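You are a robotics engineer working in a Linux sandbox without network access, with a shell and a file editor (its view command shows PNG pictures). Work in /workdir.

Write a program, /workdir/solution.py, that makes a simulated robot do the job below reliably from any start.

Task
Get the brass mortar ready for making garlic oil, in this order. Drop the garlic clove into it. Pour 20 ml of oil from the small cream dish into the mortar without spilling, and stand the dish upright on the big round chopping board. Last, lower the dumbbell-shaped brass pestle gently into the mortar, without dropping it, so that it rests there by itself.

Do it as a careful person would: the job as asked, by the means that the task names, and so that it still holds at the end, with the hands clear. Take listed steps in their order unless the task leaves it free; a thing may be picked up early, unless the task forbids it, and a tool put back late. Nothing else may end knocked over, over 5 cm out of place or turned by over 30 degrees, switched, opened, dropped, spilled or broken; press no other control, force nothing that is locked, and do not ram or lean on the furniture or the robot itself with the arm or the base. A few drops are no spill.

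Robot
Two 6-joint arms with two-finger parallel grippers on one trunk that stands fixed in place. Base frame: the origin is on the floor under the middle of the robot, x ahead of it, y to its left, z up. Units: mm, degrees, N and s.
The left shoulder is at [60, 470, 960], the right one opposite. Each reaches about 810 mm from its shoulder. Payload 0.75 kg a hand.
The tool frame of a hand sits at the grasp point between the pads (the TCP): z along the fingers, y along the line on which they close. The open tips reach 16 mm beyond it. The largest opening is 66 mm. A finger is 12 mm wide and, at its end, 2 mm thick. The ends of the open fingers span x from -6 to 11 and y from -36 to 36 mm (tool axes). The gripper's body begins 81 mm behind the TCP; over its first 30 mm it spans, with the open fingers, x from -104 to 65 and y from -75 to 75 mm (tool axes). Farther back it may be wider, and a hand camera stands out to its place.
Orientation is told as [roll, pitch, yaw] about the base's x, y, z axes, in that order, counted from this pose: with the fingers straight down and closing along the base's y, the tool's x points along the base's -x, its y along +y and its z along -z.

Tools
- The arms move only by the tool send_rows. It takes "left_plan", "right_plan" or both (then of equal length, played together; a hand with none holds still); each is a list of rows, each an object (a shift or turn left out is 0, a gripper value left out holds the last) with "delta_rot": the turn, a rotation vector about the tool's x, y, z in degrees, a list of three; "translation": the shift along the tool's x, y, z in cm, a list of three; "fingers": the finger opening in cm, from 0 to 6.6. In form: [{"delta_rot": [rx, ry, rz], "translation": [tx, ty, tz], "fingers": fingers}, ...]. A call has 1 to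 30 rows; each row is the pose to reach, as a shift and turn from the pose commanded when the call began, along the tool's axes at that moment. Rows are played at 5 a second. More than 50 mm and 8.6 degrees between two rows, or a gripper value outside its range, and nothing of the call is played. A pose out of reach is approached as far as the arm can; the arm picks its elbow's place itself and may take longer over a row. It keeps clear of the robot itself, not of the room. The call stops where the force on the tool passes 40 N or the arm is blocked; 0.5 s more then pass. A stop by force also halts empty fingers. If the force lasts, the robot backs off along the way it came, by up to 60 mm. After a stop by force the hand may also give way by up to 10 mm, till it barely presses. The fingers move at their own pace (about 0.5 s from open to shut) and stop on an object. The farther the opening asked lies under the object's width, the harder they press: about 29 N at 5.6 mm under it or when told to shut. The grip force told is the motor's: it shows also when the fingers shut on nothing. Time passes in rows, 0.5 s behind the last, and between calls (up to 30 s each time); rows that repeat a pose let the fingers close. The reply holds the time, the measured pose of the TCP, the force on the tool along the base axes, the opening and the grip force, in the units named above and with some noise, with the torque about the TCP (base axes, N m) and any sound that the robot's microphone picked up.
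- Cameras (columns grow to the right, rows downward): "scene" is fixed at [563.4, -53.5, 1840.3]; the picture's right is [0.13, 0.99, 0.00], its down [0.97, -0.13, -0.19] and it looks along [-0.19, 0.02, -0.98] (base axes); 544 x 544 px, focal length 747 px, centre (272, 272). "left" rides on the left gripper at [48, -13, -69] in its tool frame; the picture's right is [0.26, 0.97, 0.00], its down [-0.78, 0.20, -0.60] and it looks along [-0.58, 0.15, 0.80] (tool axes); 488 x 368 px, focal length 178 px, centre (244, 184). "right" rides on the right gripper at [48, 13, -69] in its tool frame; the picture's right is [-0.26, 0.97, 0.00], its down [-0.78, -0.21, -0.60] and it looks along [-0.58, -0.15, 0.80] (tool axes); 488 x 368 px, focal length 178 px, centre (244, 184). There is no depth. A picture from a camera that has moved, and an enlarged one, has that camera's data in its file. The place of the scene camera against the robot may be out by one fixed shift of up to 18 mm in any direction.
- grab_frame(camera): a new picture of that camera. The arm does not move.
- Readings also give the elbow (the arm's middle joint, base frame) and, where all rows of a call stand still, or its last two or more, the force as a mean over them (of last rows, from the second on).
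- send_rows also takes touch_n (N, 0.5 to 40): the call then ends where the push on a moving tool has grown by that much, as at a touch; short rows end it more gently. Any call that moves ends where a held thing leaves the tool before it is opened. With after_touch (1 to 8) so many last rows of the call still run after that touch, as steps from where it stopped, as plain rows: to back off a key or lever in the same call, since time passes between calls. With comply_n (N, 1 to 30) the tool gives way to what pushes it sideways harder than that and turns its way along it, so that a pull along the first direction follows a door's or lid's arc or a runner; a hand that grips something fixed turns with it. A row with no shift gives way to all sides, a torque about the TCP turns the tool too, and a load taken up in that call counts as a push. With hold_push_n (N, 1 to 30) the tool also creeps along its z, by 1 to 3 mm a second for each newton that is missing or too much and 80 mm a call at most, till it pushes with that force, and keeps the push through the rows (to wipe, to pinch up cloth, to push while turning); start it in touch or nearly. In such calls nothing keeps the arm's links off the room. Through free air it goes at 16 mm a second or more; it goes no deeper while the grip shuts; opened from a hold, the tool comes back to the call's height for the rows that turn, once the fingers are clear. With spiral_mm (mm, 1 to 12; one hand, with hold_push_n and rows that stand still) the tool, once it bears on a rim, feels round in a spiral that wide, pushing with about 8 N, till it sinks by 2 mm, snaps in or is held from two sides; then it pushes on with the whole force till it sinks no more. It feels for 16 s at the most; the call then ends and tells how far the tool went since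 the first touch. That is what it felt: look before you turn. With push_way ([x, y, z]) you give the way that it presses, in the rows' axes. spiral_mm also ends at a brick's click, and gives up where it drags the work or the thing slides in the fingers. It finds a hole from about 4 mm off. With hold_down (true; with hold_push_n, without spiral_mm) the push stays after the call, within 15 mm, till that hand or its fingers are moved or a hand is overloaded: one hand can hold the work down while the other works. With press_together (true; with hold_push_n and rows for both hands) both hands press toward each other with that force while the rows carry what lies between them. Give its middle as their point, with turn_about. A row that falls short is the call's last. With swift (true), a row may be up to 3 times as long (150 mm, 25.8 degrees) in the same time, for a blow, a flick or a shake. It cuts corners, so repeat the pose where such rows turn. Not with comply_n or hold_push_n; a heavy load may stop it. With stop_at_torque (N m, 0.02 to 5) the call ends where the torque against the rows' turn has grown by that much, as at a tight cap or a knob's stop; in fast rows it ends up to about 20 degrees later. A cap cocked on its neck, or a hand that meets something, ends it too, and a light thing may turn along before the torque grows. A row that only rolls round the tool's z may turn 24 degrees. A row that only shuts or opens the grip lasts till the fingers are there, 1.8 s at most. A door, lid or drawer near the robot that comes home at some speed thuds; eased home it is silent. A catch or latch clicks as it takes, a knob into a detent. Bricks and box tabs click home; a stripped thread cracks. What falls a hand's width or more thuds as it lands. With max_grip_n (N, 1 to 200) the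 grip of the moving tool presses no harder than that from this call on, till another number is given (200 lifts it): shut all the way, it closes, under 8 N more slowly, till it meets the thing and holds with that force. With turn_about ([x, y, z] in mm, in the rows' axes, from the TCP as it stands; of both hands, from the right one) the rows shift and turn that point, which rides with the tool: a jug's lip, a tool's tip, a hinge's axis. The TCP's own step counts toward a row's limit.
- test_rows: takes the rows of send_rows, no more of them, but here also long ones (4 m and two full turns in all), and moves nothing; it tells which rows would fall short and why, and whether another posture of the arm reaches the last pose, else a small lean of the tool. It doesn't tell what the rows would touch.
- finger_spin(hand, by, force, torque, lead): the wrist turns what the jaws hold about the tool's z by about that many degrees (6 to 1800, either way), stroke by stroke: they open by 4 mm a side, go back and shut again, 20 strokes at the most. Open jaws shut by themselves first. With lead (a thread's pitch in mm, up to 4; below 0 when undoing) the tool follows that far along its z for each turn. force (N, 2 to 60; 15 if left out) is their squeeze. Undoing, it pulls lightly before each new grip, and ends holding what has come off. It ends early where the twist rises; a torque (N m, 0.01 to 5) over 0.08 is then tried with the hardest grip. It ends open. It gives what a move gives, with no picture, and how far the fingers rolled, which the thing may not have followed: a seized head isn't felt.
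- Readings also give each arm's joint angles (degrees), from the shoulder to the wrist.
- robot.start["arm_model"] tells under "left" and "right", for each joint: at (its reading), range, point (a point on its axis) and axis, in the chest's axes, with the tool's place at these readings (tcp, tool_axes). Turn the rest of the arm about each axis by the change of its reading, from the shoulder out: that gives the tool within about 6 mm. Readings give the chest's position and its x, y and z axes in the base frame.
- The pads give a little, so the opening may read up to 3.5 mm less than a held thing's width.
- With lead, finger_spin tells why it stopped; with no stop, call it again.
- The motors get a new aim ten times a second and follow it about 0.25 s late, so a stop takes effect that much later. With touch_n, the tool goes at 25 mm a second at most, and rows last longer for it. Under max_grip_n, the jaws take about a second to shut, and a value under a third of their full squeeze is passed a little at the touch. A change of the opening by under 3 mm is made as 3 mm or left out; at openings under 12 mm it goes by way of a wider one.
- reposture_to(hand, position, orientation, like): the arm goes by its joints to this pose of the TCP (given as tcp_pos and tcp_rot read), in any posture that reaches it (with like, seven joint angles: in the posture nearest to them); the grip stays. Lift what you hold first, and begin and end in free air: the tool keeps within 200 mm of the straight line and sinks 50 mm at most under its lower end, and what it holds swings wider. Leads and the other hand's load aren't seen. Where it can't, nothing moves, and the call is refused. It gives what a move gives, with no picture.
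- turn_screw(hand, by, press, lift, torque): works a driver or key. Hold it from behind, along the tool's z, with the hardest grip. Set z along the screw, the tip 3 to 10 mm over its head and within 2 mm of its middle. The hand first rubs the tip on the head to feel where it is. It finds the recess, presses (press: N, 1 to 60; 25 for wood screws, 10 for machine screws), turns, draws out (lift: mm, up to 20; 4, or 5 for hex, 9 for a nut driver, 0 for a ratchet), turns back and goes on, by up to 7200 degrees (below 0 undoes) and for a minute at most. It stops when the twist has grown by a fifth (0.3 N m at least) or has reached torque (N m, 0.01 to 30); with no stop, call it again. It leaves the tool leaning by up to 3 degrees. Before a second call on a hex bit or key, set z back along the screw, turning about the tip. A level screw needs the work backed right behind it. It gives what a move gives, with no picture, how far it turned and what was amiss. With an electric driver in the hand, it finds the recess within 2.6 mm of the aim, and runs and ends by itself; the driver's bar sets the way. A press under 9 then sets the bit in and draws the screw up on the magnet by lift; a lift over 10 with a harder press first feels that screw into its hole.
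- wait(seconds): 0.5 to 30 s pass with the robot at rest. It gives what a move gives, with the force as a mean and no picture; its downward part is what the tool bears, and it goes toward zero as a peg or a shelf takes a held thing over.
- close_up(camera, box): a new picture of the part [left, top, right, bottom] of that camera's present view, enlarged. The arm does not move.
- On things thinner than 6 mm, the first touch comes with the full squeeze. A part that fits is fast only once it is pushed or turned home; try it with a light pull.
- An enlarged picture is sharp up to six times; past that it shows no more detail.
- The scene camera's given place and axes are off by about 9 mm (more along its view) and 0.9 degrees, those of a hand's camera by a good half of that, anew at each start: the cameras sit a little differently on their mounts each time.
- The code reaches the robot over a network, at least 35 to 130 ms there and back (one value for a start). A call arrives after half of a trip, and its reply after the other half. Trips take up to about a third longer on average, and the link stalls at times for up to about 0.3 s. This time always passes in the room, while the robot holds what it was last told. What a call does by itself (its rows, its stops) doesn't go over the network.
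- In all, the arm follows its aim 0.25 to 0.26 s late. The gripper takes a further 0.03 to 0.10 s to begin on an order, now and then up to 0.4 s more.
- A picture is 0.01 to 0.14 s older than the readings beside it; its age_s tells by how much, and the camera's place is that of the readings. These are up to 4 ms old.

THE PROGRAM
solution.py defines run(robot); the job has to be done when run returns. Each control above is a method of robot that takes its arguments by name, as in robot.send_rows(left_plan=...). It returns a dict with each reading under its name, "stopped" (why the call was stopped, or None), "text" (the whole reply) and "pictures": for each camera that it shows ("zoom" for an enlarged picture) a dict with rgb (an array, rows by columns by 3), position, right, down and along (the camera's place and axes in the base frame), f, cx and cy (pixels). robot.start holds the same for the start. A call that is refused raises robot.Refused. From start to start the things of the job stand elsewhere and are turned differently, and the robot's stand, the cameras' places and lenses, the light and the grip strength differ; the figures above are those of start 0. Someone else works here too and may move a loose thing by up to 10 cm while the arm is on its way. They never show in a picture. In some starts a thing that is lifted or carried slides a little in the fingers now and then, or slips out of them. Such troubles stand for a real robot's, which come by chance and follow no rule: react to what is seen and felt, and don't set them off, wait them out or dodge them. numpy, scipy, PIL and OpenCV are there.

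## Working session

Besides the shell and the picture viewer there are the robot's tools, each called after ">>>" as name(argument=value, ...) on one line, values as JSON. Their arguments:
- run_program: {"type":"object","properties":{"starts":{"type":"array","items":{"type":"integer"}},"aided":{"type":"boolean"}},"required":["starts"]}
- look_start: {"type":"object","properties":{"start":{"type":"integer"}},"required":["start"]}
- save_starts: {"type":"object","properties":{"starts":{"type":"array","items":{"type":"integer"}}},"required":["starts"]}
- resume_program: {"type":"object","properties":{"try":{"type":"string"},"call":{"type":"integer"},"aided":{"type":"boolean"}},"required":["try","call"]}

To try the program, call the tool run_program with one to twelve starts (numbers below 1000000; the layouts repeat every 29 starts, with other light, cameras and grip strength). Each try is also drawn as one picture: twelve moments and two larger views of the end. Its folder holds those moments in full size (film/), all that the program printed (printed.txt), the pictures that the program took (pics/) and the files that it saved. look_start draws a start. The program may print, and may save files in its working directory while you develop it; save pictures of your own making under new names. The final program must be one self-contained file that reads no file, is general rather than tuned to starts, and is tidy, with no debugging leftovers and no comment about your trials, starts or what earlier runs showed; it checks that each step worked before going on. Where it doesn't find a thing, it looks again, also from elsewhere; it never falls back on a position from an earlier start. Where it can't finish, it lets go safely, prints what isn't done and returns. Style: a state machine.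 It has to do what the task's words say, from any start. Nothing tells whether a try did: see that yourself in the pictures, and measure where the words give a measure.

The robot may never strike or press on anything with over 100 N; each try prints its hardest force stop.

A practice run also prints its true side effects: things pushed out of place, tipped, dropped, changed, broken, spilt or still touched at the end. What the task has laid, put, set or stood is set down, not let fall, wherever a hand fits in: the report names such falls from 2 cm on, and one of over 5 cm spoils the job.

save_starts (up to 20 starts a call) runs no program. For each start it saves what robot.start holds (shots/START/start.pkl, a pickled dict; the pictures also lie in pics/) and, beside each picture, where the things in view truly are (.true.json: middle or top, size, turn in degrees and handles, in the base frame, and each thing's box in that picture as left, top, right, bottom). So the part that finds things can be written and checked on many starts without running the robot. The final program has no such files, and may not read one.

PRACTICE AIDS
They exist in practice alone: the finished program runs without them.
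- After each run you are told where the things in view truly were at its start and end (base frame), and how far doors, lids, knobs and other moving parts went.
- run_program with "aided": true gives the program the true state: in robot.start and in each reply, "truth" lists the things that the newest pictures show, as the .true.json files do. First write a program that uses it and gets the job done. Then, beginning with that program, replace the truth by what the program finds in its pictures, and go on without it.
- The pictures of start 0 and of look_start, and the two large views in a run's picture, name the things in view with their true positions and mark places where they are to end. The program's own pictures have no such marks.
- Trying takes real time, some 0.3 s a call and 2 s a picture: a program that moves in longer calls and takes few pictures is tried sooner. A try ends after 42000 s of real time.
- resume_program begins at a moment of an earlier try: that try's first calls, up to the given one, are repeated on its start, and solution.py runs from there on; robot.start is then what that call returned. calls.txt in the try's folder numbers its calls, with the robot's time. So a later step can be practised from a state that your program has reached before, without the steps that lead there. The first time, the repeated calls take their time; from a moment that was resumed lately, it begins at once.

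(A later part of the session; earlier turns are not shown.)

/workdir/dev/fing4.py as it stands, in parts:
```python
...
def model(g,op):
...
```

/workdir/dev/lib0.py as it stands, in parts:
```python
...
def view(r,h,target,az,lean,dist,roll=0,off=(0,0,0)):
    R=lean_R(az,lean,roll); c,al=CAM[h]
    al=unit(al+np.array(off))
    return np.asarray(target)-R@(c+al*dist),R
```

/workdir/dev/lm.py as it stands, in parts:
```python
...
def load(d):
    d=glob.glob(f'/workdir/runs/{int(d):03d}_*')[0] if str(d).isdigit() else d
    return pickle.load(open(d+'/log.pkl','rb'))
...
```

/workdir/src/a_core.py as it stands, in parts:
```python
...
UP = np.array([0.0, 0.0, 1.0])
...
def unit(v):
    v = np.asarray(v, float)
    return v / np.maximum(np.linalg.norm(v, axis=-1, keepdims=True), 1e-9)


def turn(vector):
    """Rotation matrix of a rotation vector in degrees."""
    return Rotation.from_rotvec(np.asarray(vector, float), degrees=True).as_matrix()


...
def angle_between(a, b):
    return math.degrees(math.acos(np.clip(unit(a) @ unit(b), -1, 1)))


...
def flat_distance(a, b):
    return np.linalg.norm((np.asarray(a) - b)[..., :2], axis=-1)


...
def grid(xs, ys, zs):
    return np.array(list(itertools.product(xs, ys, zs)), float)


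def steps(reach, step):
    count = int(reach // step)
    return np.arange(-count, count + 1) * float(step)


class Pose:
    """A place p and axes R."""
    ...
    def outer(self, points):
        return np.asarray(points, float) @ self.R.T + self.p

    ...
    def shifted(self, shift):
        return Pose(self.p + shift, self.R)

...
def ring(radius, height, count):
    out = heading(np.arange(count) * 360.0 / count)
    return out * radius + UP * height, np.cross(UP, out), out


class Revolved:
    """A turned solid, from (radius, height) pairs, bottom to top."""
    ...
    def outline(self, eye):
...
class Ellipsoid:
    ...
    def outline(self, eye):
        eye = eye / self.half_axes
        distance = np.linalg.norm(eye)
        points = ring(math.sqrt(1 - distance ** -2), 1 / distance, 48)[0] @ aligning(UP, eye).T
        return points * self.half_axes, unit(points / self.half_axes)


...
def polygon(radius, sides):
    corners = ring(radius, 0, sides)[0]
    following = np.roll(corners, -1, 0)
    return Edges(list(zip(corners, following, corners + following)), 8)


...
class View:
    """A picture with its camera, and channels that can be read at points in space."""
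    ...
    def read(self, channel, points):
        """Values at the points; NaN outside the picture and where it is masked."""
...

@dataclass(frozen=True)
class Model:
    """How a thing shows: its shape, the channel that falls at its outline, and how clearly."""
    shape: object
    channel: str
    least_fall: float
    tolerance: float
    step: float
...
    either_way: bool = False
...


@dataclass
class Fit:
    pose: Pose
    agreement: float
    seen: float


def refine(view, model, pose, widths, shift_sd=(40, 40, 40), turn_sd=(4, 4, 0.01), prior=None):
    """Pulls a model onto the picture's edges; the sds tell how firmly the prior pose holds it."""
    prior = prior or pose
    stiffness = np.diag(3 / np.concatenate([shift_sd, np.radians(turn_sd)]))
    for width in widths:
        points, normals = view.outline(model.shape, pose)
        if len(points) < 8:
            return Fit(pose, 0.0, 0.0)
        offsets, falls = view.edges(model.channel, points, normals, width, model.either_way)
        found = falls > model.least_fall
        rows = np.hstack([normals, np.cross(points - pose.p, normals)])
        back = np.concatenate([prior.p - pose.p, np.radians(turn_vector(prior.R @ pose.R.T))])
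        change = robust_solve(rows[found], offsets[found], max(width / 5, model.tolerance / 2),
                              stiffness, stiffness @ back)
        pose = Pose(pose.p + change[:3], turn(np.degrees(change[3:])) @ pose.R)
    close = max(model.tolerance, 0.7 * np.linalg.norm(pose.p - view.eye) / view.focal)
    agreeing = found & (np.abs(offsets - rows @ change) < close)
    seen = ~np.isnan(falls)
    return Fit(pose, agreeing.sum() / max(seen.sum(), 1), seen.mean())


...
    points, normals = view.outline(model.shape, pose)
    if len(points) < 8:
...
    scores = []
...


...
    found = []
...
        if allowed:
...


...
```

View /workdir/dev/m.png

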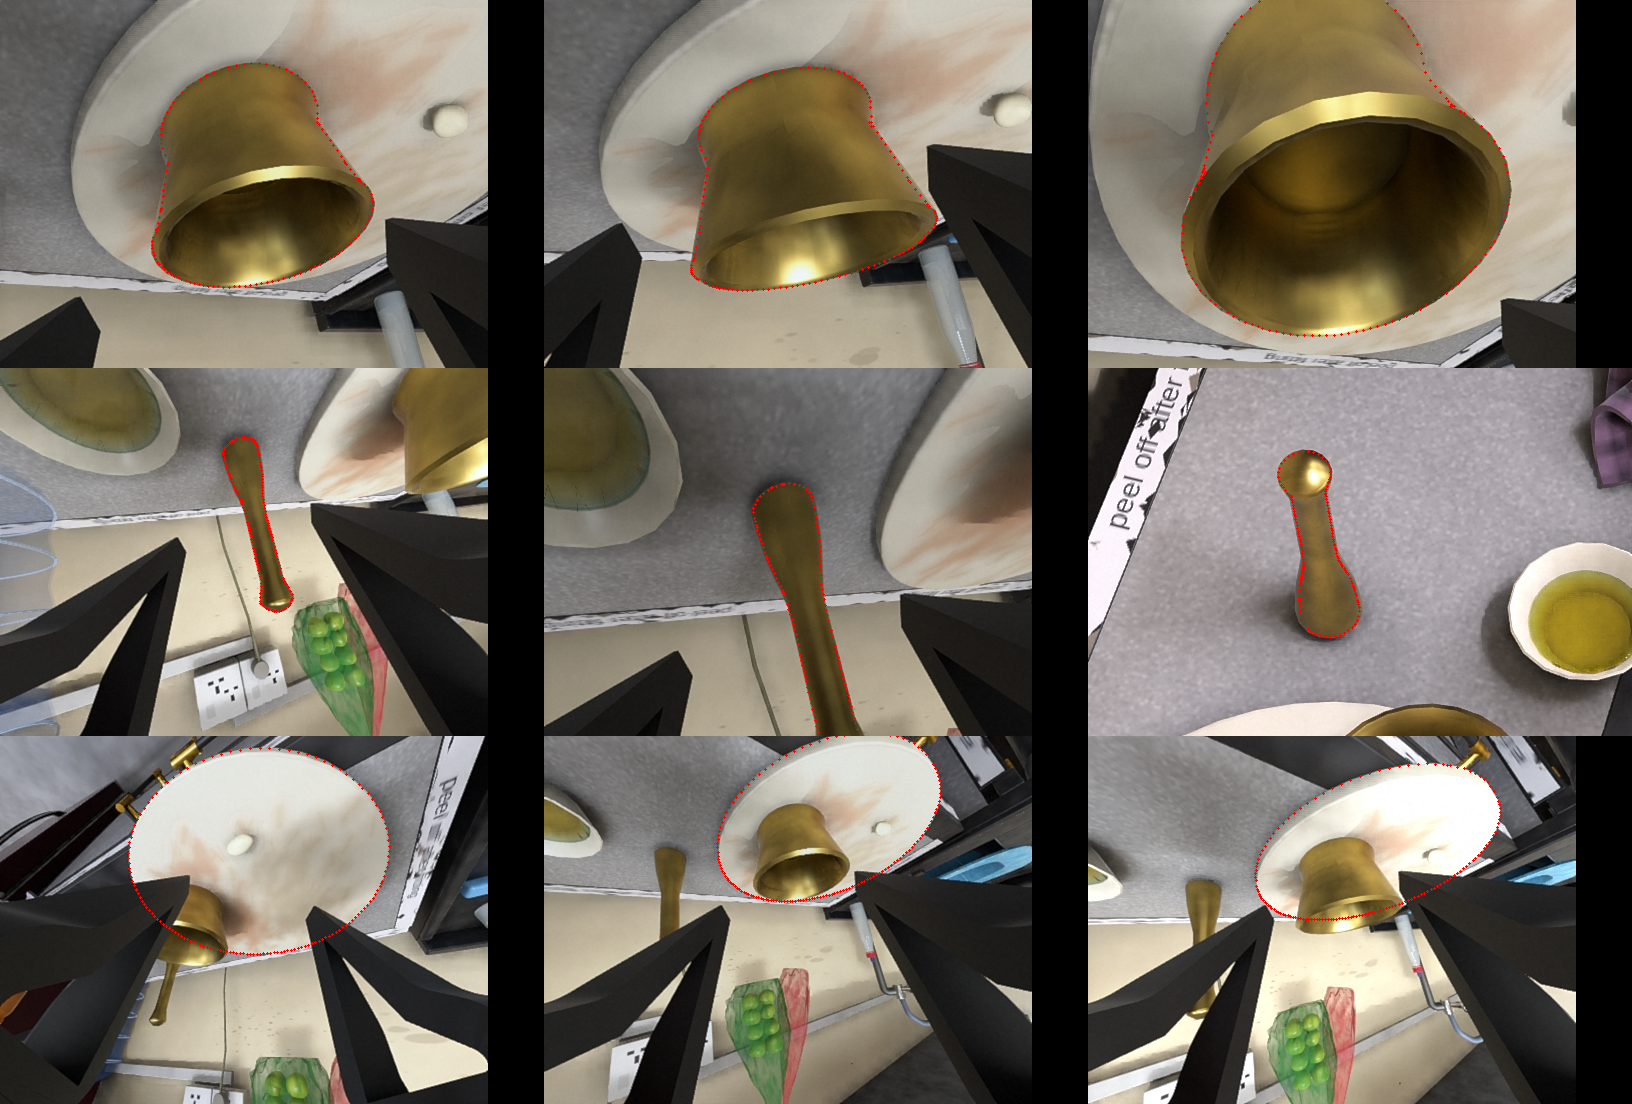

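```bash
cd /workdir; python3 - <<'E'
s=open('src/a_core.py').read()
a=s.index('@dataclass(frozen=True)\nclass Model'); b=s.index('def refine(')
s=s[:a]+'''@dataclass(frozen=True)
class Model:
    """How a thing shows: its shape, the channel that falls at its outline, and how clearly."""
    shape: object
    channel: str
    least_fall: float
    tolerance: float
    step: float
    enough: float
    either_way: bool = False
    spins: tuple = (0,)
    marks: tuple = ()


@dataclass
class Fit:
    pose: Pose
    agreement: float
    seen: float


'''+s[b:]
a=s.index('def contrast(')
s=s[:a]+'''def likeness(view, model, pose, shifts):
    """For each shift of the pose, how well the picture's contrasts match the model, up to 1."""
    points, normals = view.outline(model.shape, pose)
    if len(points) < 8:
        return np.zeros(len(shifts))
    thinned = slice(None, None, len(points) // 48 + 1)
    points, margin = points[thinned], normals[thinned] * model.step
    pairs = [(model.channel, points - margin, points + margin, 3 * model.least_fall, model.either_way)]
    pairs += [(channel, pose.outer(inside), pose.outer(outside), 0.3, False)
              for channel, inside, outside in model.marks]
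    scores = []
    for channel, inside, outside, softness, either_way in pairs:
        gain = view.read(channel, inside + shifts[:, None]) - view.read(channel, outside + shifts[:, None])
        gain = np.tanh((np.abs(gain) if either_way else gain) / softness)
        scores.append(np.nansum(gain, 1) / np.maximum(np.sum(~np.isnan(gain), 1), 0.6 * len(inside)))
    return np.mean(scores, 0)


def candidates(view, model, guess, reach, count, allowed=None):
    """The likeliest poses within reach of the guess, on the level it stands on."""
    half = min(reach, 20 * model.step)
    tile = grid(steps(half, model.step), steps(half, model.step), [0])
    centres = steps(reach + half - 1, 2 * half)
    found = []
    for centre in grid(centres, centres, [0]):
        shifts = tile[np.linalg.norm(tile + centre, axis=1) <= reach]
        if allowed:
            shifts = shifts[allowed(guess.outer(shifts + centre))]
        for spin in model.spins if len(shifts) else ():
            pose = guess @ Pose(centre, turn(UP * spin))
            scores = likeness(view, model, pose, shifts @ guess.R.T)
            found.append((scores.max(), pose.shifted(guess.R @ shifts[np.argmax(scores)])))
    return sorted(found, key=lambda entry: -entry[0])[:count]


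def find(view, model, guess, reach, allowed=None, shift_sd=(40, 40, 15), turn_sd=(4, 4, 90)):
    """The model's pose near the guess, or None where the picture does not show it."""
    best, best_merit = None, 0.0
    for _, pose in candidates(view, model, guess, reach, 4, allowed):
        sight = unit(pose.p - view.eye)
        near = grid(*[steps(2 * model.step, model.step / 2)] * 2, [0])
        shifts = np.vstack([near + sight * depth for depth in steps(1.5 * shift_sd[2], model.step)])
        scores = likeness(view, model, pose, shifts)
        fits = [refine(view, model, pose.shifted(shifts[np.argmax(scores)]),
                       np.array(widths) * model.step, shift_sd, turn_sd, prior=pose)
                for widths in ((2, 1.5, 1, 0.7, 0.5, 0.5, 0.5), (1, 0.7, 0.5, 0.5, 0.5))]
        fit = max(fits, key=lambda entry: entry.agreement)
        merit = fit.agreement * likeness(view, model, fit.pose, np.zeros((1, 3)))[0]
        if fit.seen > 0.4 and merit > best_merit and angle_between(fit.pose.axis, guess.axis) < 12:
            best, best_merit = fit.pose, merit
    TRACE(view, model, best, best_merit)
    return best if best_merit >= model.enough else None


# ------------------------------------------------------------------------------------ things

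COUNTER_TOP = 850.0

BOARD = Model(Revolved([(176.4, 0), (177.8, 3), (177.8, 13), (175.7, 16)], 8), "light",
              least_fall=0.08, tolerance=1.2, step=6, enough=0.35)

MORTAR = Model(Revolved([(48.3, 0), (47, 5), (45.1, 15), (50.3, 35), (55.1, 55), (59.8, 70),
                         (61.5, 74), (57.7, 77)], 4), "gold",
               least_fall=0.1, tolerance=1.0, step=4, enough=0.45)

PESTLE = Model(Revolved([(11.7, 0), (17.9, 6), (17.7, 14), (15.9, 35), (11, 58), (9.4, 80), (9.8, 140),
                         (13, 152), (14.8, 159), (10.1, 165), (4.8, 168)], 3), "gold",
               least_fall=0.1, tolerance=1.5, step=3, enough=0.45)

CLOVE = Model(Ellipsoid((16, 9.5, 8.5)), "light", least_fall=0.02, tolerance=0.8, step=1.5,
              enough=0.45, either_way=True, spins=tuple(range(0, 180, 30)))

DISH = Model(polygon(47.3, 18), "light", least_fall=0.05, tolerance=0.5, step=3, enough=0.4,
             marks=(("gold", ring(25, -14, 24)[0], ring(41, -5, 24)[0]),))
'''
open('src/a_core.py','w').write(s)
E
cat > dev/t_scene.py <<'E'
import sys,json,pickle,time; sys.path[:0]=['/workdir/dev','/workdir/src']
import a_core
from shapes import *
last={}
def TRACE(v,m,p,merit): last.update(p=p,merit=merit)
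a_core.TRACE=TRACE
rows=[]
for i in range(40):
    s=pickle.load(open(f'/workdir/shots/{i}/start.pkl','rb'))
    T={o['name']:np.array(o['centre']) for o in json.load(open(f'/workdir/shots/{i}/pics/000_scene.true.json'))['things']}
    v=View(s['pictures']['scene']); t=time.time()
    b=find(v,BOARD,Pose([550,0,850]),400,turn_sd=(1,1,.01)); mb=last['merit']; b=last['p']
    off=b.p-T['chopping board']*[1,1,0]-[0,0,850]
    out=f'{i} board {off.round(0)} {mb:.2f}'; row=[]
    for n,m,z,reach in(('brass mortar',MORTAR,16,300),('oil dish',DISH,32.7,550),('pestle',PESTLE,0,500),('garlic clove',CLOVE,24,165)):
        al=None
        if m is CLOVE: al=lambda P:flat_distance(P,mo.p)>70
        if m is PESTLE: al=lambda P:flat_distance(P,mo.p)>65
        find(v,m,Pose(b.p+UP*z),reach,al,shift_sd=(40,40,15 if m in(MORTAR,DISH) else 3),turn_sd=(1,1,90)); p=last['p']
        if m is MORTAR: mo=p
        e=p.p-off-T[n]*[1,1,0]-[0,0,850+z] if p else np.full(3,np.nan)
        out+=f' | {n[:6]} {e.round(0)} {last["merit"]:.2f}'; row.append(e[2])
    rows.append([off[2]]+row)
    print(out,round(time.time()-t,1))
print(np.nanmedian(rows,0))
E
cd dev; python3 t_scene.py | sed 's/  */ /g; s/\. / /g; s/\.\]/]/g'
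```

```text
0 board [-18 17 8] 0.51 | brass [ 1 0 -4] 0.91 | oil di [-1 1 -1] 0.99 | pestle [ 4 -25 -0] 0.28 | garlic [256 -54 -0] 0.74 1.9
1 board [17 8 11] 0.72 | brass [ 3 0 -5] 0.94 | oil di [ 3 -0 -4] 0.97 | pestle [ 1 0 -1] 0.64 | garlic [136 -86 -0] 0.69 1.8
2 board [ 4 -10 -10] 0.85 | brass [ 2 0 -6] 0.93 | oil di [-3 2 -2] 1.00 | pestle [-3 1 -0] 0.69 | garlic [ 136 -142 -0] 0.82 2.0
3 board [ -2 -14 8] 0.75 | brass [ 2 -1 -8] 0.93 | oil di [0 2 2] 0.97 | pestle [ 2 2 -0] 0.34 | garlic [2 2 0] 0.88 1.9
4 board [ 8 2 -1] 0.78 | brass [ 2 1 -4] 0.95 | oil di [3 1 2] 1.00 | pestle [ 0 6 -0] 0.45 | garlic [2 1 0] 0.68 2.0
5 board [ 8 11 -6] 0.79 | brass [ 2 3 -20] 0.87 | oil di [ 0 -0 -5] 0.93 | pestle [-46 -91 0] 0.25 | garlic [ 1 -2 0] 0.74 2.0
6 board [ 15 -15 -0] 0.77 | brass [ 1 -1 -6] 0.84 | oil di [-1 1 -0] 0.96 | pestle [-0 1 -0] 0.61 | garlic [ 1 2 -0] 0.75 2.0
7 board [18 14 -2] 0.79 | brass [ 3 -0 -10] 0.90 | oil di [ 1 -1 -6] 0.95 | pestle [-2 -1 -0] 0.44 | garlic [134 -97 -0] 0.75 2.0
8 board [ 5 -26 5] 0.68 | brass [ 1 -2 -11] 0.93 | oil di [1 2 2] 0.94 | pestle [ 2 2 -0] 0.79 | garlic [2 4 0] 0.65 2.0
9 board [ 6 4 17] 0.75 | brass [ 2 -2 -6] 0.97 | oil di [ 4 -2 -5] 0.98 | pestle [ 3 4 -0] 0.59 | garlic [ 0 -1 0] 0.79 1.9
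10 board [-28 -8 12] 0.77 | brass [ 2 -1 -7] 0.94 | oil di [-1 3 3] 0.97 | pestle [-4 8 -0] 0.46 | garlic [2 3 0] 0.78 1.9
11 board [ 4 18 1] 0.69 | brass [ 2 1 -7] 0.88 | oil di [-5 -1 -9] 0.98 | pestle [-6 -1 -0] 0.90 | garlic [ 2 3 -0] 0.66 1.9
12 board [ 2 -25 -1] 0.74 | brass [ 2 3 -3] 0.97 | oil di [-4 1 6] 0.96 | pestle [-1 1 -0] 0.56 | garlic [ 136 -133 -0] 0.68 1.9
13 board [28 6 -1] 0.56 | brass [ 4 -7 -22] 0.81 | oil di [-5 8 6] 0.99 | pestle [-5 1 -0] 0.32 | garlic [ 124 -172 -0] 0.89 2.0
14 board [ 13 -17 9] 0.75 | brass [ 1 -0 -8] 0.92 | oil di [0 2 3] 0.95 | pestle [-1 6 -0] 0.56 | garlic [ 3 1 -0] 0.71 1.9
15 board [ -2 -14 -8] 0.81 | brass [ 3 -1 -7] 0.95 | oil di [4 1 0] 0.95 | pestle [ 3 2 -0] 0.44 | garlic [ 1 -0 0] 0.77 1.9
16 board [ 14 -19 7] 0.78 | brass [ 1 -0 -5] 0.93 | oil di [ 1 -0 -4] 0.93 | pestle [-2 1 -0] 0.40 | garlic [ 79 -189 -0] 0.70 2.0
17 board [-15 -21 -1] 0.72 | brass [ 2 -2 -6] 0.92 | oil di [ 2 0 -1] 0.94 | pestle [ 2 2 -1] 0.91 | garlic [1 2 0] 0.90 2.0
18 board [-15 -14 -19] 0.76 | brass [ 2 -0 -4] 0.90 | oil di [2 2 4] 0.96 | pestle [ 2 2 -0] 0.69 | garlic [1 1 0] 0.83 2.0
19 board [ 1 2 -6] 0.89 | brass [2 1 0] 0.94 | oil di [ 2 -0 1] 0.97 | pestle [ 2 1 -1] 0.88 | garlic [ 135 -122 -0] 0.73 2.0
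20 board [ -3 -11 11] 0.68 | brass [ 2 -2 -8] 0.96 | oil di [-2 3 3] 0.93 | pestle [-1 0 -0] 0.60 | garlic [ 130 -164 -0] 0.83 2.0
21 board [-6 6 -5] 0.89 | brass [-0 1 -2] 0.97 | oil di [-2 1 -2] 0.95 | pestle [-4 -1 -0] 0.34 | garlic [ 59 -191 -0] 0.63 2.0
22 board [ 17 -12 12] 0.36 | brass [ 1 -6 -19] 0.88 | oil di [1 4 6] 0.94 | pestle [-1 2 -0] 0.34 | garlic [ 80 -194 0] 0.68 1.8
23 board [-22 8 9] 0.76 | brass [ 3 1 -2] 0.90 | oil di [ 2 -1 -2] 0.98 | pestle [ 4 3 -0] 0.31 | garlic [1 1 0] 0.84 1.8
24 board [-13 6 12] 0.73 | brass [ 2 -2 -7] 0.93 | oil di [ 1 -1 -5] 0.94 | pestle [ 1 3 -0] 0.52 | garlic [ 104 -184 -0] 0.69 1.8
25 board [13 -3 -6] 0.70 | brass [ 2 -2 -6] 0.97 | oil di [ 2 -1 -7] 0.96 | pestle [ 1 2 -0] 0.66 | garlic [ 2 -0 0] 0.67 1.8
26 board [ 6 15 18] 0.68 | brass [ 4 -5 -19] 0.84 | oil di [-2 7 9] 0.96 | pestle [-2 5 -0] 0.54 | garlic [ 95 -194 0] 0.78 1.8
27 board [-11 -9 9] 0.96 | brass [-1 2 -3] 0.93 | oil di [-3 1 0] 0.93 | pestle [-98 -9 0] 0.25 | garlic [1 3 0] 0.84 1.8
28 board [-26 8 2] 0.88 | brass [ 1 -0 -3] 0.96 | oil di [ 2 -0 -5] 0.96 | pestle [-1 -1 -0] 0.35 | garlic [ 0 1 -0] 0.76 1.8
29 board [ 7 -6 -6] 0.66 | brass [ 3 0 -9] 0.88 | oil di [-1 3 6] 0.96 | pestle [-3 8 0] 0.30 | garlic [0 2 0] 0.80 1.8
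30 board [5 3 7] 0.32 | brass [ 1 1 -3] 0.89 | oil di [-2 1 -0] 0.96 | pestle [-0 1 -0] 0.65 | garlic [2 4 0] 0.79 1.9
31 board [-6 -6 14] 0.81 | brass [ 1 1 -2] 0.93 | oil di [-2 2 2] 0.99 | pestle [-3 2 -0] 0.76 | garlic [ 130 -141 -0] 0.70 1.9
32 board [-21 17 13] 0.81 | brass [ 1 1 -1] 0.91 | oil di [-1 2 1] 0.97 | pestle [-0 0 -1] 0.89 | garlic [-3 1 0] 0.73 1.8
33 board [-11 -4 -4] 0.40 | brass [ 4 -4 -17] 0.80 | oil di [6 4 9] 0.94 | pestle [ 118 -178 -0] 0.29 | garlic [ 5 -0 0] 0.66 1.9
34 board [ 2 -3 -11] 0.72 | brass [ 1 1 -1] 0.90 | oil di [-3 2 1] 0.97 | pestle [-2 1 -1] 0.93 | garlic [ 120 -168 -0] 0.65 1.9
35 board [-10 7 -22] 0.77 | brass [ 2 1 -21] 0.92 | oil di [1 1 2] 0.96 | pestle [-130 -8 -0] 0.21 | garlic [ 1 1 -0] 0.69 1.9
36 board [-16 -14 -6] 0.77 | brass [-0 -0 -6] 0.86 | oil di [-4 2 -1] 0.95 | pestle [-3 0 -1] 0.79 | garlic [2 3 0] 0.85 1.9
37 board [ 8 -29 1] 0.45 | brass [ 2 3 -5] 0.78 | oil di [-5 3 8] 0.68 | pestle [-1 1 -0] 0.72 | garlic [ 44 104 -0] 0.85 1.9
38 board [-24 0 23] 0.31 | brass [ 2 1 -2] 0.85 | oil di [-0 3 4] 0.81 | pestle [-0 1 -0] 0.88 | garlic [3 4 0] 0.83 1.9
39 board [-4 0 -8] 0.75 | brass [ 1 -1 -8] 0.86 | oil di [-0 4 5] 0.98 | pestle [-1 1 -0] 0.57 | garlic [2 2 0] 0.86 1.8
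[ 9.00178688e-01 -5.93382865e+00 9.52685610e-01 -2.06463895e-01
 3.18950868e-03]
```

```bash
cd /workdir; ls; ls dev src runs; cat src/a_core.py
```

```text
dev
pics
runs
shots
solution.py
src
start0
dev:
dishes.png
fing.py
fing2.py
fing3.py
fing4.py
fit0.py
fit1.py
lib0.py
lm.py
m.png
m0.png
m1.png
m2.png
m3.png
mont.py
shapes.py
t_scene.py
table.py

runs:
003_start0
004_start1
005_start1
005_start13
005_start3
005_start4
005_start5
005_start7

src:
a_core.py
"""Gets a mortar ready for garlic oil: clove in, 20 ml of oil in, dish on the board, pestle in.

Things are found by fitting their known outlines to the pictures. The hands' readings are some
degrees off, so every grasp and every set-down is aimed by the camera of the hand that does it.
The oil is measured from the line where it meets the dish's wall. Units: mm, degrees, N, ml.
"""
import itertools
import math
from dataclasses import dataclass, replace

import cv2
import numpy as np
from scipy.ndimage import gaussian_filter1d
from scipy.spatial.transform import Rotation

UP = np.array([0.0, 0.0, 1.0])
FINGERS_DOWN = np.diag([-1.0, 1.0, -1.0])


# ---------------------------------------------------------------------------------- geometry

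def unit(v):
    v = np.asarray(v, float)
    return v / np.maximum(np.linalg.norm(v, axis=-1, keepdims=True), 1e-9)


def turn(vector):
    """Rotation matrix of a rotation vector in degrees."""
    return Rotation.from_rotvec(np.asarray(vector, float), degrees=True).as_matrix()


def turn_vector(matrix):
    return Rotation.from_matrix(matrix).as_rotvec(degrees=True)


def angle_between(a, b):
    return math.degrees(math.acos(np.clip(unit(a) @ unit(b), -1, 1)))


def aligning(a, b):
    """Smallest rotation that takes direction a to direction b."""
    return turn(unit(np.cross(a, b)) * angle_between(a, b))


def heading(azimuth):
    a = np.radians(azimuth)
    return np.stack([np.cos(a), np.sin(a), np.zeros_like(a)], -1)


def azimuth_of(v):
    return math.degrees(math.atan2(v[1], v[0]))


def wrapped(angle, period=360.0):
    return (angle + period / 2) % period - period / 2


def flat_distance(a, b):
    return np.linalg.norm((np.asarray(a) - b)[..., :2], axis=-1)


def leaning(azimuth, lean, roll=0.0):
    """Tool axes with the fingers leaning from straight down toward an azimuth."""
    return turn(UP * azimuth) @ turn([0, -lean, 0]) @ FINGERS_DOWN @ turn([0, 0, roll])


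def grid(xs, ys, zs):
    return np.array(list(itertools.product(xs, ys, zs)), float)


def steps(reach, step):
    count = int(reach // step)
    return np.arange(-count, count + 1) * float(step)


class Pose:
    """A place p and axes R."""

    def __init__(self, p=(0, 0, 0), R=None):
        self.p = np.array(p, float)
        self.R = np.eye(3) if R is None else np.array(R, float)

    def __matmul__(self, other):
        return Pose(self.outer(other.p), self.R @ other.R)

    def inverse(self):
        return Pose(-self.p @ self.R, self.R.T)

    def outer(self, points):
        return np.asarray(points, float) @ self.R.T + self.p

    def inner(self, points):
        return (np.asarray(points, float) - self.p) @ self.R

    def shifted(self, shift):
        return Pose(self.p + shift, self.R)

    def turned(self, rotation, pivot):
        return Pose(pivot + rotation @ (self.p - pivot), rotation @ self.R)

    def toward(self, other, share):
        rotation = turn(turn_vector(other.R @ self.R.T) * share)
        return Pose(self.p + (other.p - self.p) * share, rotation @ self.R)

    def upright(self):
        return Pose(self.p, aligning(self.axis, UP) @ self.R)

    @property
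    def axis(self):
        return self.R[:, 2]


# ------------------------------------------------------------------------------------ shapes
# outline(eye) gives points of the outline seen from eye, and their outward normals square to
# the line of sight, all in the shape's own frame.

def square_to_sight(points, tangents, outward, eye):
    normals = unit(np.cross(points - eye, tangents))
    return normals * np.sign(np.sum(normals * outward, -1))[:, None]


def ring(radius, height, count):
    out = heading(np.arange(count) * 360.0 / count)
    return out * radius + UP * height, np.cross(UP, out), out


class Revolved:
    """A turned solid, from (radius, height) pairs, bottom to top."""

    def __init__(self, profile, spacing):
        self.profile = np.array(profile, float)
        self.spacing = spacing
        self.radius, self.height = self.profile.max(0)
        self.levels = np.linspace(0, self.height, 60)
        self.radii = np.interp(self.levels, self.profile[:, 1], self.profile[:, 0])

    def hides(self, eye, points):
        """Whether the lines of sight through the points meet the solid."""
        sight = points - eye
        rise = np.where(np.abs(sight[:, 2:]) < 1e-6, 1e-6, sight[:, 2:])
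        share = (self.levels - eye[2]) / rise
        spread = np.hypot(eye[0] + share * sight[:, :1], eye[1] + share * sight[:, 1:2])
        return np.any((spread < self.radii) & (share > 0), 1)

    def outline(self, eye):
        corners = np.vstack([[0, 0], self.profile, [0, self.height]])
        runs = np.diff(corners, axis=0)
        faces = unit(runs[:, ::-1] * [1, -1])
        away, bearing = math.hypot(eye[0], eye[1]), azimuth_of(eye)
        parts = []
        for k in range(1, len(corners) - 1):
            radius, height = corners[k]
            points, tangents, out = ring(radius, height, max(12, int(6.3 * radius / self.spacing)))
            sides = [out * face[0] + UP * face[1] for face in faces[k - 1:k + 1]]
            facing = [np.sum(side * (eye - points), 1) for side in sides]
            keep = facing[0] * facing[1] < 0
            parts.append((points[keep], tangents[keep], (sides[0] + sides[1])[keep]))
            if faces[k][0] < 0.05:
                continue
            cosine = (radius - faces[k][1] * (eye[2] - height) / faces[k][0]) / max(away, 1e-6)
            if abs(cosine) < 1:
                count = max(1, round(np.linalg.norm(runs[k]) / self.spacing))
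                along = corners[k] + np.outer((np.arange(count) + 0.5) / count, runs[k])
                for side in (-1, 1):
                    out = heading(bearing + side * math.degrees(math.acos(cosine)))
                    parts.append((along[:, :1] * out + along[:, 1:] * UP,
                                  np.tile(runs[k][0] * out + runs[k][1] * UP, (count, 1)),
                                  np.tile(faces[k][0] * out + faces[k][1] * UP, (count, 1))))
        points, tangents, outward = (np.vstack(column) for column in zip(*parts))
        normals = square_to_sight(points, tangents, outward, eye)
        free = ~self.hides(eye, points + normals)
        return points[free], normals[free]


class Ellipsoid:
    def __init__(self, half_axes):
        self.half_axes = np.array(half_axes, float)

    def outline(self, eye):
        eye = eye / self.half_axes
        distance = np.linalg.norm(eye)
        points = ring(math.sqrt(1 - distance ** -2), 1 / distance, 48)[0] @ aligning(UP, eye).T
        return points * self.half_axes, unit(points / self.half_axes)


class Edges:
    """Straight edges, each given as start, end and outward direction."""

    def __init__(self, edges, count):
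        start, end, outward = (np.repeat(np.array(column, float), count, 0) for column in zip(*edges))
        share = np.tile((np.arange(count) + 0.5) / count, len(edges))[:, None]
        self.points, self.tangents, self.outward = start + (end - start) * share, end - start, outward

    def outline(self, eye):
        return self.points, square_to_sight(self.points, self.tangents, self.outward, eye)


def polygon(radius, sides):
    corners = ring(radius, 0, sides)[0]
    following = np.roll(corners, -1, 0)
    return Edges(list(zip(corners, following, corners + following)), 8)


def fingertips(opening):
    """The edges of both open fingers that a hand's camera sees, in the tool frame."""
    edges = []
    for side in (-1, 1):
        far, near, top, far_root, near_root = (
            (x, side * (opening / 2 + y), z) for x, y, z in
            ((-1.9, 0.1, 15), (8.3, 0.6, 16), (8.3, -0.8, 16), (-9.7, 2, -10), (13.7, 10, -10)))
        edges += [(far, near, (0, -side, 1)), (far, far_root, (-1, -side, 0)),
                  (top, near_root, (1, side, 0))]
    return Edges(edges, 12)


# ------------------------------------------------------------------------------------ vision

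class View:
    """A picture with its camera, and channels that can be read at points in space."""

    def __init__(self, picture, shift=(0, 0, 0)):
        self.eye = np.array(picture["position"], float) + shift
        self.axes = np.array([picture[k] for k in ("right", "down", "along")], float)
        self.focal = float(picture["f"])
        self.centre = np.array([picture["cx"], picture["cy"]], float)
        self.rgb = np.asarray(picture["rgb"])
        self.size = np.array(self.rgb.shape[1::-1])
        smooth = cv2.GaussianBlur(self.rgb.astype(np.float32), (0, 0), 0.7)
        red, green, blue = cv2.split(smooth)
        light = np.log(smooth.mean(2) + 40)
        hue = green / (red + 1)
        gold = np.clip((green - blue) / (green + 8) * 2.5 - 0.45, 0, 1)
        gold *= np.clip((hue - 0.5) * 10, 0, 1) * np.clip((1.15 - hue) * 10, 0, 1)
        self.channels = {"light": light, "dark": -light, "gold": gold}

    def pixels(self, points):
        local = (np.asarray(points, float) - self.eye) @ self.axes.T
        return self.centre + self.focal * local[..., :2] / np.maximum(local[..., 2:], 1.0)

    def read(self, channel, points):
        """Values at the points; NaN outside the picture and where it is masked."""
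        uv = np.clip(self.pixels(points) - 0.5, -9, 9999).astype(np.float32).reshape(-1, 2)
        count = len(uv)
        uv = np.resize(uv, (count // 1024 + 1, 1024, 2))
        values = cv2.remap(self.channels[channel], uv, None, cv2.INTER_LINEAR,
                           borderMode=cv2.BORDER_CONSTANT, borderValue=math.nan)
        return values.ravel()[:count].reshape(np.shape(points)[:-1])

    def mask(self, points):
        """Blanks out the convex hull of the points."""
        hull = cv2.convexHull(np.clip(self.pixels(points), -20000, 20000).astype(np.int32))
        covered = cv2.fillConvexPoly(np.zeros(self.rgb.shape[:2], np.uint8), hull, 1) > 0
        for values in self.channels.values():
            values[covered] = math.nan

    def outline(self, shape, pose):
        points, normals = shape.outline(pose.inner(self.eye))
        return pose.outer(points), normals @ pose.R.T

    def edges(self, channel, points, normals, width, either_way=False):
        """Offsets along the normals at which the channel falls most steeply, and the falls."""
        pixel = np.median(np.linalg.norm(points - self.eye, axis=1)) / self.focal
        step = max(width / 12, pixel / 2)
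        offsets = steps(width + 4 * step, step)
        values = self.read(channel, points[:, None] + normals[:, None] * offsets[:, None])
        fall = -gaussian_filter1d(values, 1.3, axis=1, order=1, mode="nearest", truncate=2.5) * 4
        seen = ~np.isnan(fall[:, len(offsets) // 2])
        fall = np.nan_to_num(np.abs(fall) if either_way else fall)
        best = np.argmax((fall * np.exp(-0.5 * (offsets / width) ** 2))[:, 3:-3], 1) + 3
        before, peak, after = (fall[np.arange(len(best)), best + k] for k in (-1, 0, 1))
        between = np.clip(0.5 * (before - after) / np.minimum(before - 2 * peak + after, -1e-9), -1, 1)
        return offsets[best] + between * step, np.where(seen, peak, math.nan)


def robust_solve(rows, targets, scale, prior_rows, prior_targets):
    """Least squares in which targets far beyond scale count little."""
    solution = np.zeros(rows.shape[1])
    for loosening in (4, 2, 1, 1, 1):
        weights = 1 / (1 + ((targets - rows @ solution) / (scale * loosening)) ** 2) / scale
        solution = np.linalg.lstsq(np.vstack([rows * weights[:, None], prior_rows]),
                                   np.concatenate([targets * weights, prior_targets]), rcond=None)[0]
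    return solution


@dataclass(frozen=True)
class Model:
    """How a thing shows: its shape, the channel that falls at its outline, and how clearly."""
    shape: object
    channel: str
    least_fall: float
    tolerance: float
    step: float
    enough: float
    either_way: bool = False
    spins: tuple = (0,)
    marks: tuple = ()


@dataclass
class Fit:
    pose: Pose
    agreement: float
    seen: float


def refine(view, model, pose, widths, shift_sd=(40, 40, 40), turn_sd=(4, 4, 0.01), prior=None):
    """Pulls a model onto the picture's edges; the sds tell how firmly the prior pose holds it."""
    prior = prior or pose
    stiffness = np.diag(3 / np.concatenate([shift_sd, np.radians(turn_sd)]))
    for width in widths:
        points, normals = view.outline(model.shape, pose)
        if len(points) < 8:
            return Fit(pose, 0.0, 0.0)
        offsets, falls = view.edges(model.channel, points, normals, width, model.either_way)
        found = falls > model.least_fall
        rows = np.hstack([normals, np.cross(points - pose.p, normals)])
        back = np.concatenate([prior.p - pose.p, np.radians(turn_vector(prior.R @ pose.R.T))])
        change = robust_solve(rows[found], offsets[found], max(width / 5, model.tolerance / 2),
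                              stiffness, stiffness @ back)
        pose = Pose(pose.p + change[:3], turn(np.degrees(change[3:])) @ pose.R)
    close = max(model.tolerance, 0.7 * np.linalg.norm(pose.p - view.eye) / view.focal)
    agreeing = found & (np.abs(offsets - rows @ change) < close)
    seen = ~np.isnan(falls)
    return Fit(pose, agreeing.sum() / max(seen.sum(), 1), seen.mean())


def likeness(view, model, pose, shifts):
    """For each shift of the pose, how well the picture's contrasts match the model, up to 1."""
    points, normals = view.outline(model.shape, pose)
    if len(points) < 8:
        return np.zeros(len(shifts))
    thinned = slice(None, None, len(points) // 48 + 1)
    points, margin = points[thinned], normals[thinned] * model.step
    pairs = [(model.channel, points - margin, points + margin, 3 * model.least_fall, model.either_way)]
    pairs += [(channel, pose.outer(inside), pose.outer(outside), 0.3, False)
              for channel, inside, outside in model.marks]
    scores = []
    for channel, inside, outside, softness, either_way in pairs:
        gain = view.read(channel, inside + shifts[:, None]) - view.read(channel, outside + shifts[:, None])
        gain = np.tanh((np.abs(gain) if either_way else gain) / softness)
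        scores.append(np.nansum(gain, 1) / np.maximum(np.sum(~np.isnan(gain), 1), 0.6 * len(inside)))
    return np.mean(scores, 0)


def candidates(view, model, guess, reach, count, allowed=None):
    """The likeliest poses within reach of the guess, on the level it stands on."""
    half = min(reach, 20 * model.step)
    tile = grid(steps(half, model.step), steps(half, model.step), [0])
    centres = steps(reach + half - 1, 2 * half)
    found = []
    for centre in grid(centres, centres, [0]):
        shifts = tile[np.linalg.norm(tile + centre, axis=1) <= reach]
        if allowed:
            shifts = shifts[allowed(guess.outer(shifts + centre))]
        for spin in model.spins if len(shifts) else ():
            pose = guess @ Pose(centre, turn(UP * spin))
            scores = likeness(view, model, pose, shifts @ guess.R.T)
            found.append((scores.max(), pose.shifted(guess.R @ shifts[np.argmax(scores)])))
    return sorted(found, key=lambda entry: -entry[0])[:count]


def find(view, model, guess, reach, allowed=None, shift_sd=(40, 40, 15), turn_sd=(4, 4, 90)):
    """The model's pose near the guess, or None where the picture does not show it."""
    best, best_merit = None, 0.0
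    for _, pose in candidates(view, model, guess, reach, 4, allowed):
        sight = unit(pose.p - view.eye)
        near = grid(*[steps(2 * model.step, model.step / 2)] * 2, [0])
        shifts = np.vstack([near + sight * depth for depth in steps(1.5 * shift_sd[2], model.step)])
        scores = likeness(view, model, pose, shifts)
        fits = [refine(view, model, pose.shifted(shifts[np.argmax(scores)]),
                       np.array(widths) * model.step, shift_sd, turn_sd, prior=pose)
                for widths in ((2, 1.5, 1, 0.7, 0.5, 0.5, 0.5), (1, 0.7, 0.5, 0.5, 0.5))]
        fit = max(fits, key=lambda entry: entry.agreement)
        merit = fit.agreement * likeness(view, model, fit.pose, np.zeros((1, 3)))[0]
        if fit.seen > 0.4 and merit > best_merit and angle_between(fit.pose.axis, guess.axis) < 12:
            best, best_merit = fit.pose, merit
    TRACE(view, model, best, best_merit)
    return best if best_merit >= model.enough else None


# ------------------------------------------------------------------------------------ things

COUNTER_TOP = 850.0

BOARD = Model(Revolved([(176.4, 0), (177.8, 3), (177.8, 13), (175.7, 16)], 8), "light",
              least_fall=0.08, tolerance=1.2, step=6, enough=0.35)

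MORTAR = Model(Revolved([(48.3, 0), (47, 5), (45.1, 15), (50.3, 35), (55.1, 55), (59.8, 70),
                         (61.5, 74), (57.7, 77)], 4), "gold",
               least_fall=0.1, tolerance=1.0, step=4, enough=0.45)

PESTLE = Model(Revolved([(11.7, 0), (17.9, 6), (17.7, 14), (15.9, 35), (11, 58), (9.4, 80), (9.8, 140),
                         (13, 152), (14.8, 159), (10.1, 165), (4.8, 168)], 3), "gold",
               least_fall=0.1, tolerance=1.5, step=3, enough=0.45)

CLOVE = Model(Ellipsoid((16, 9.5, 8.5)), "light", least_fall=0.02, tolerance=0.8, step=1.5,
              enough=0.45, either_way=True, spins=tuple(range(0, 180, 30)))

DISH = Model(polygon(47.3, 18), "light", least_fall=0.05, tolerance=0.5, step=3, enough=0.4,
             marks=(("gold", ring(25, -14, 24)[0], ring(41, -5, 24)[0]),))
```

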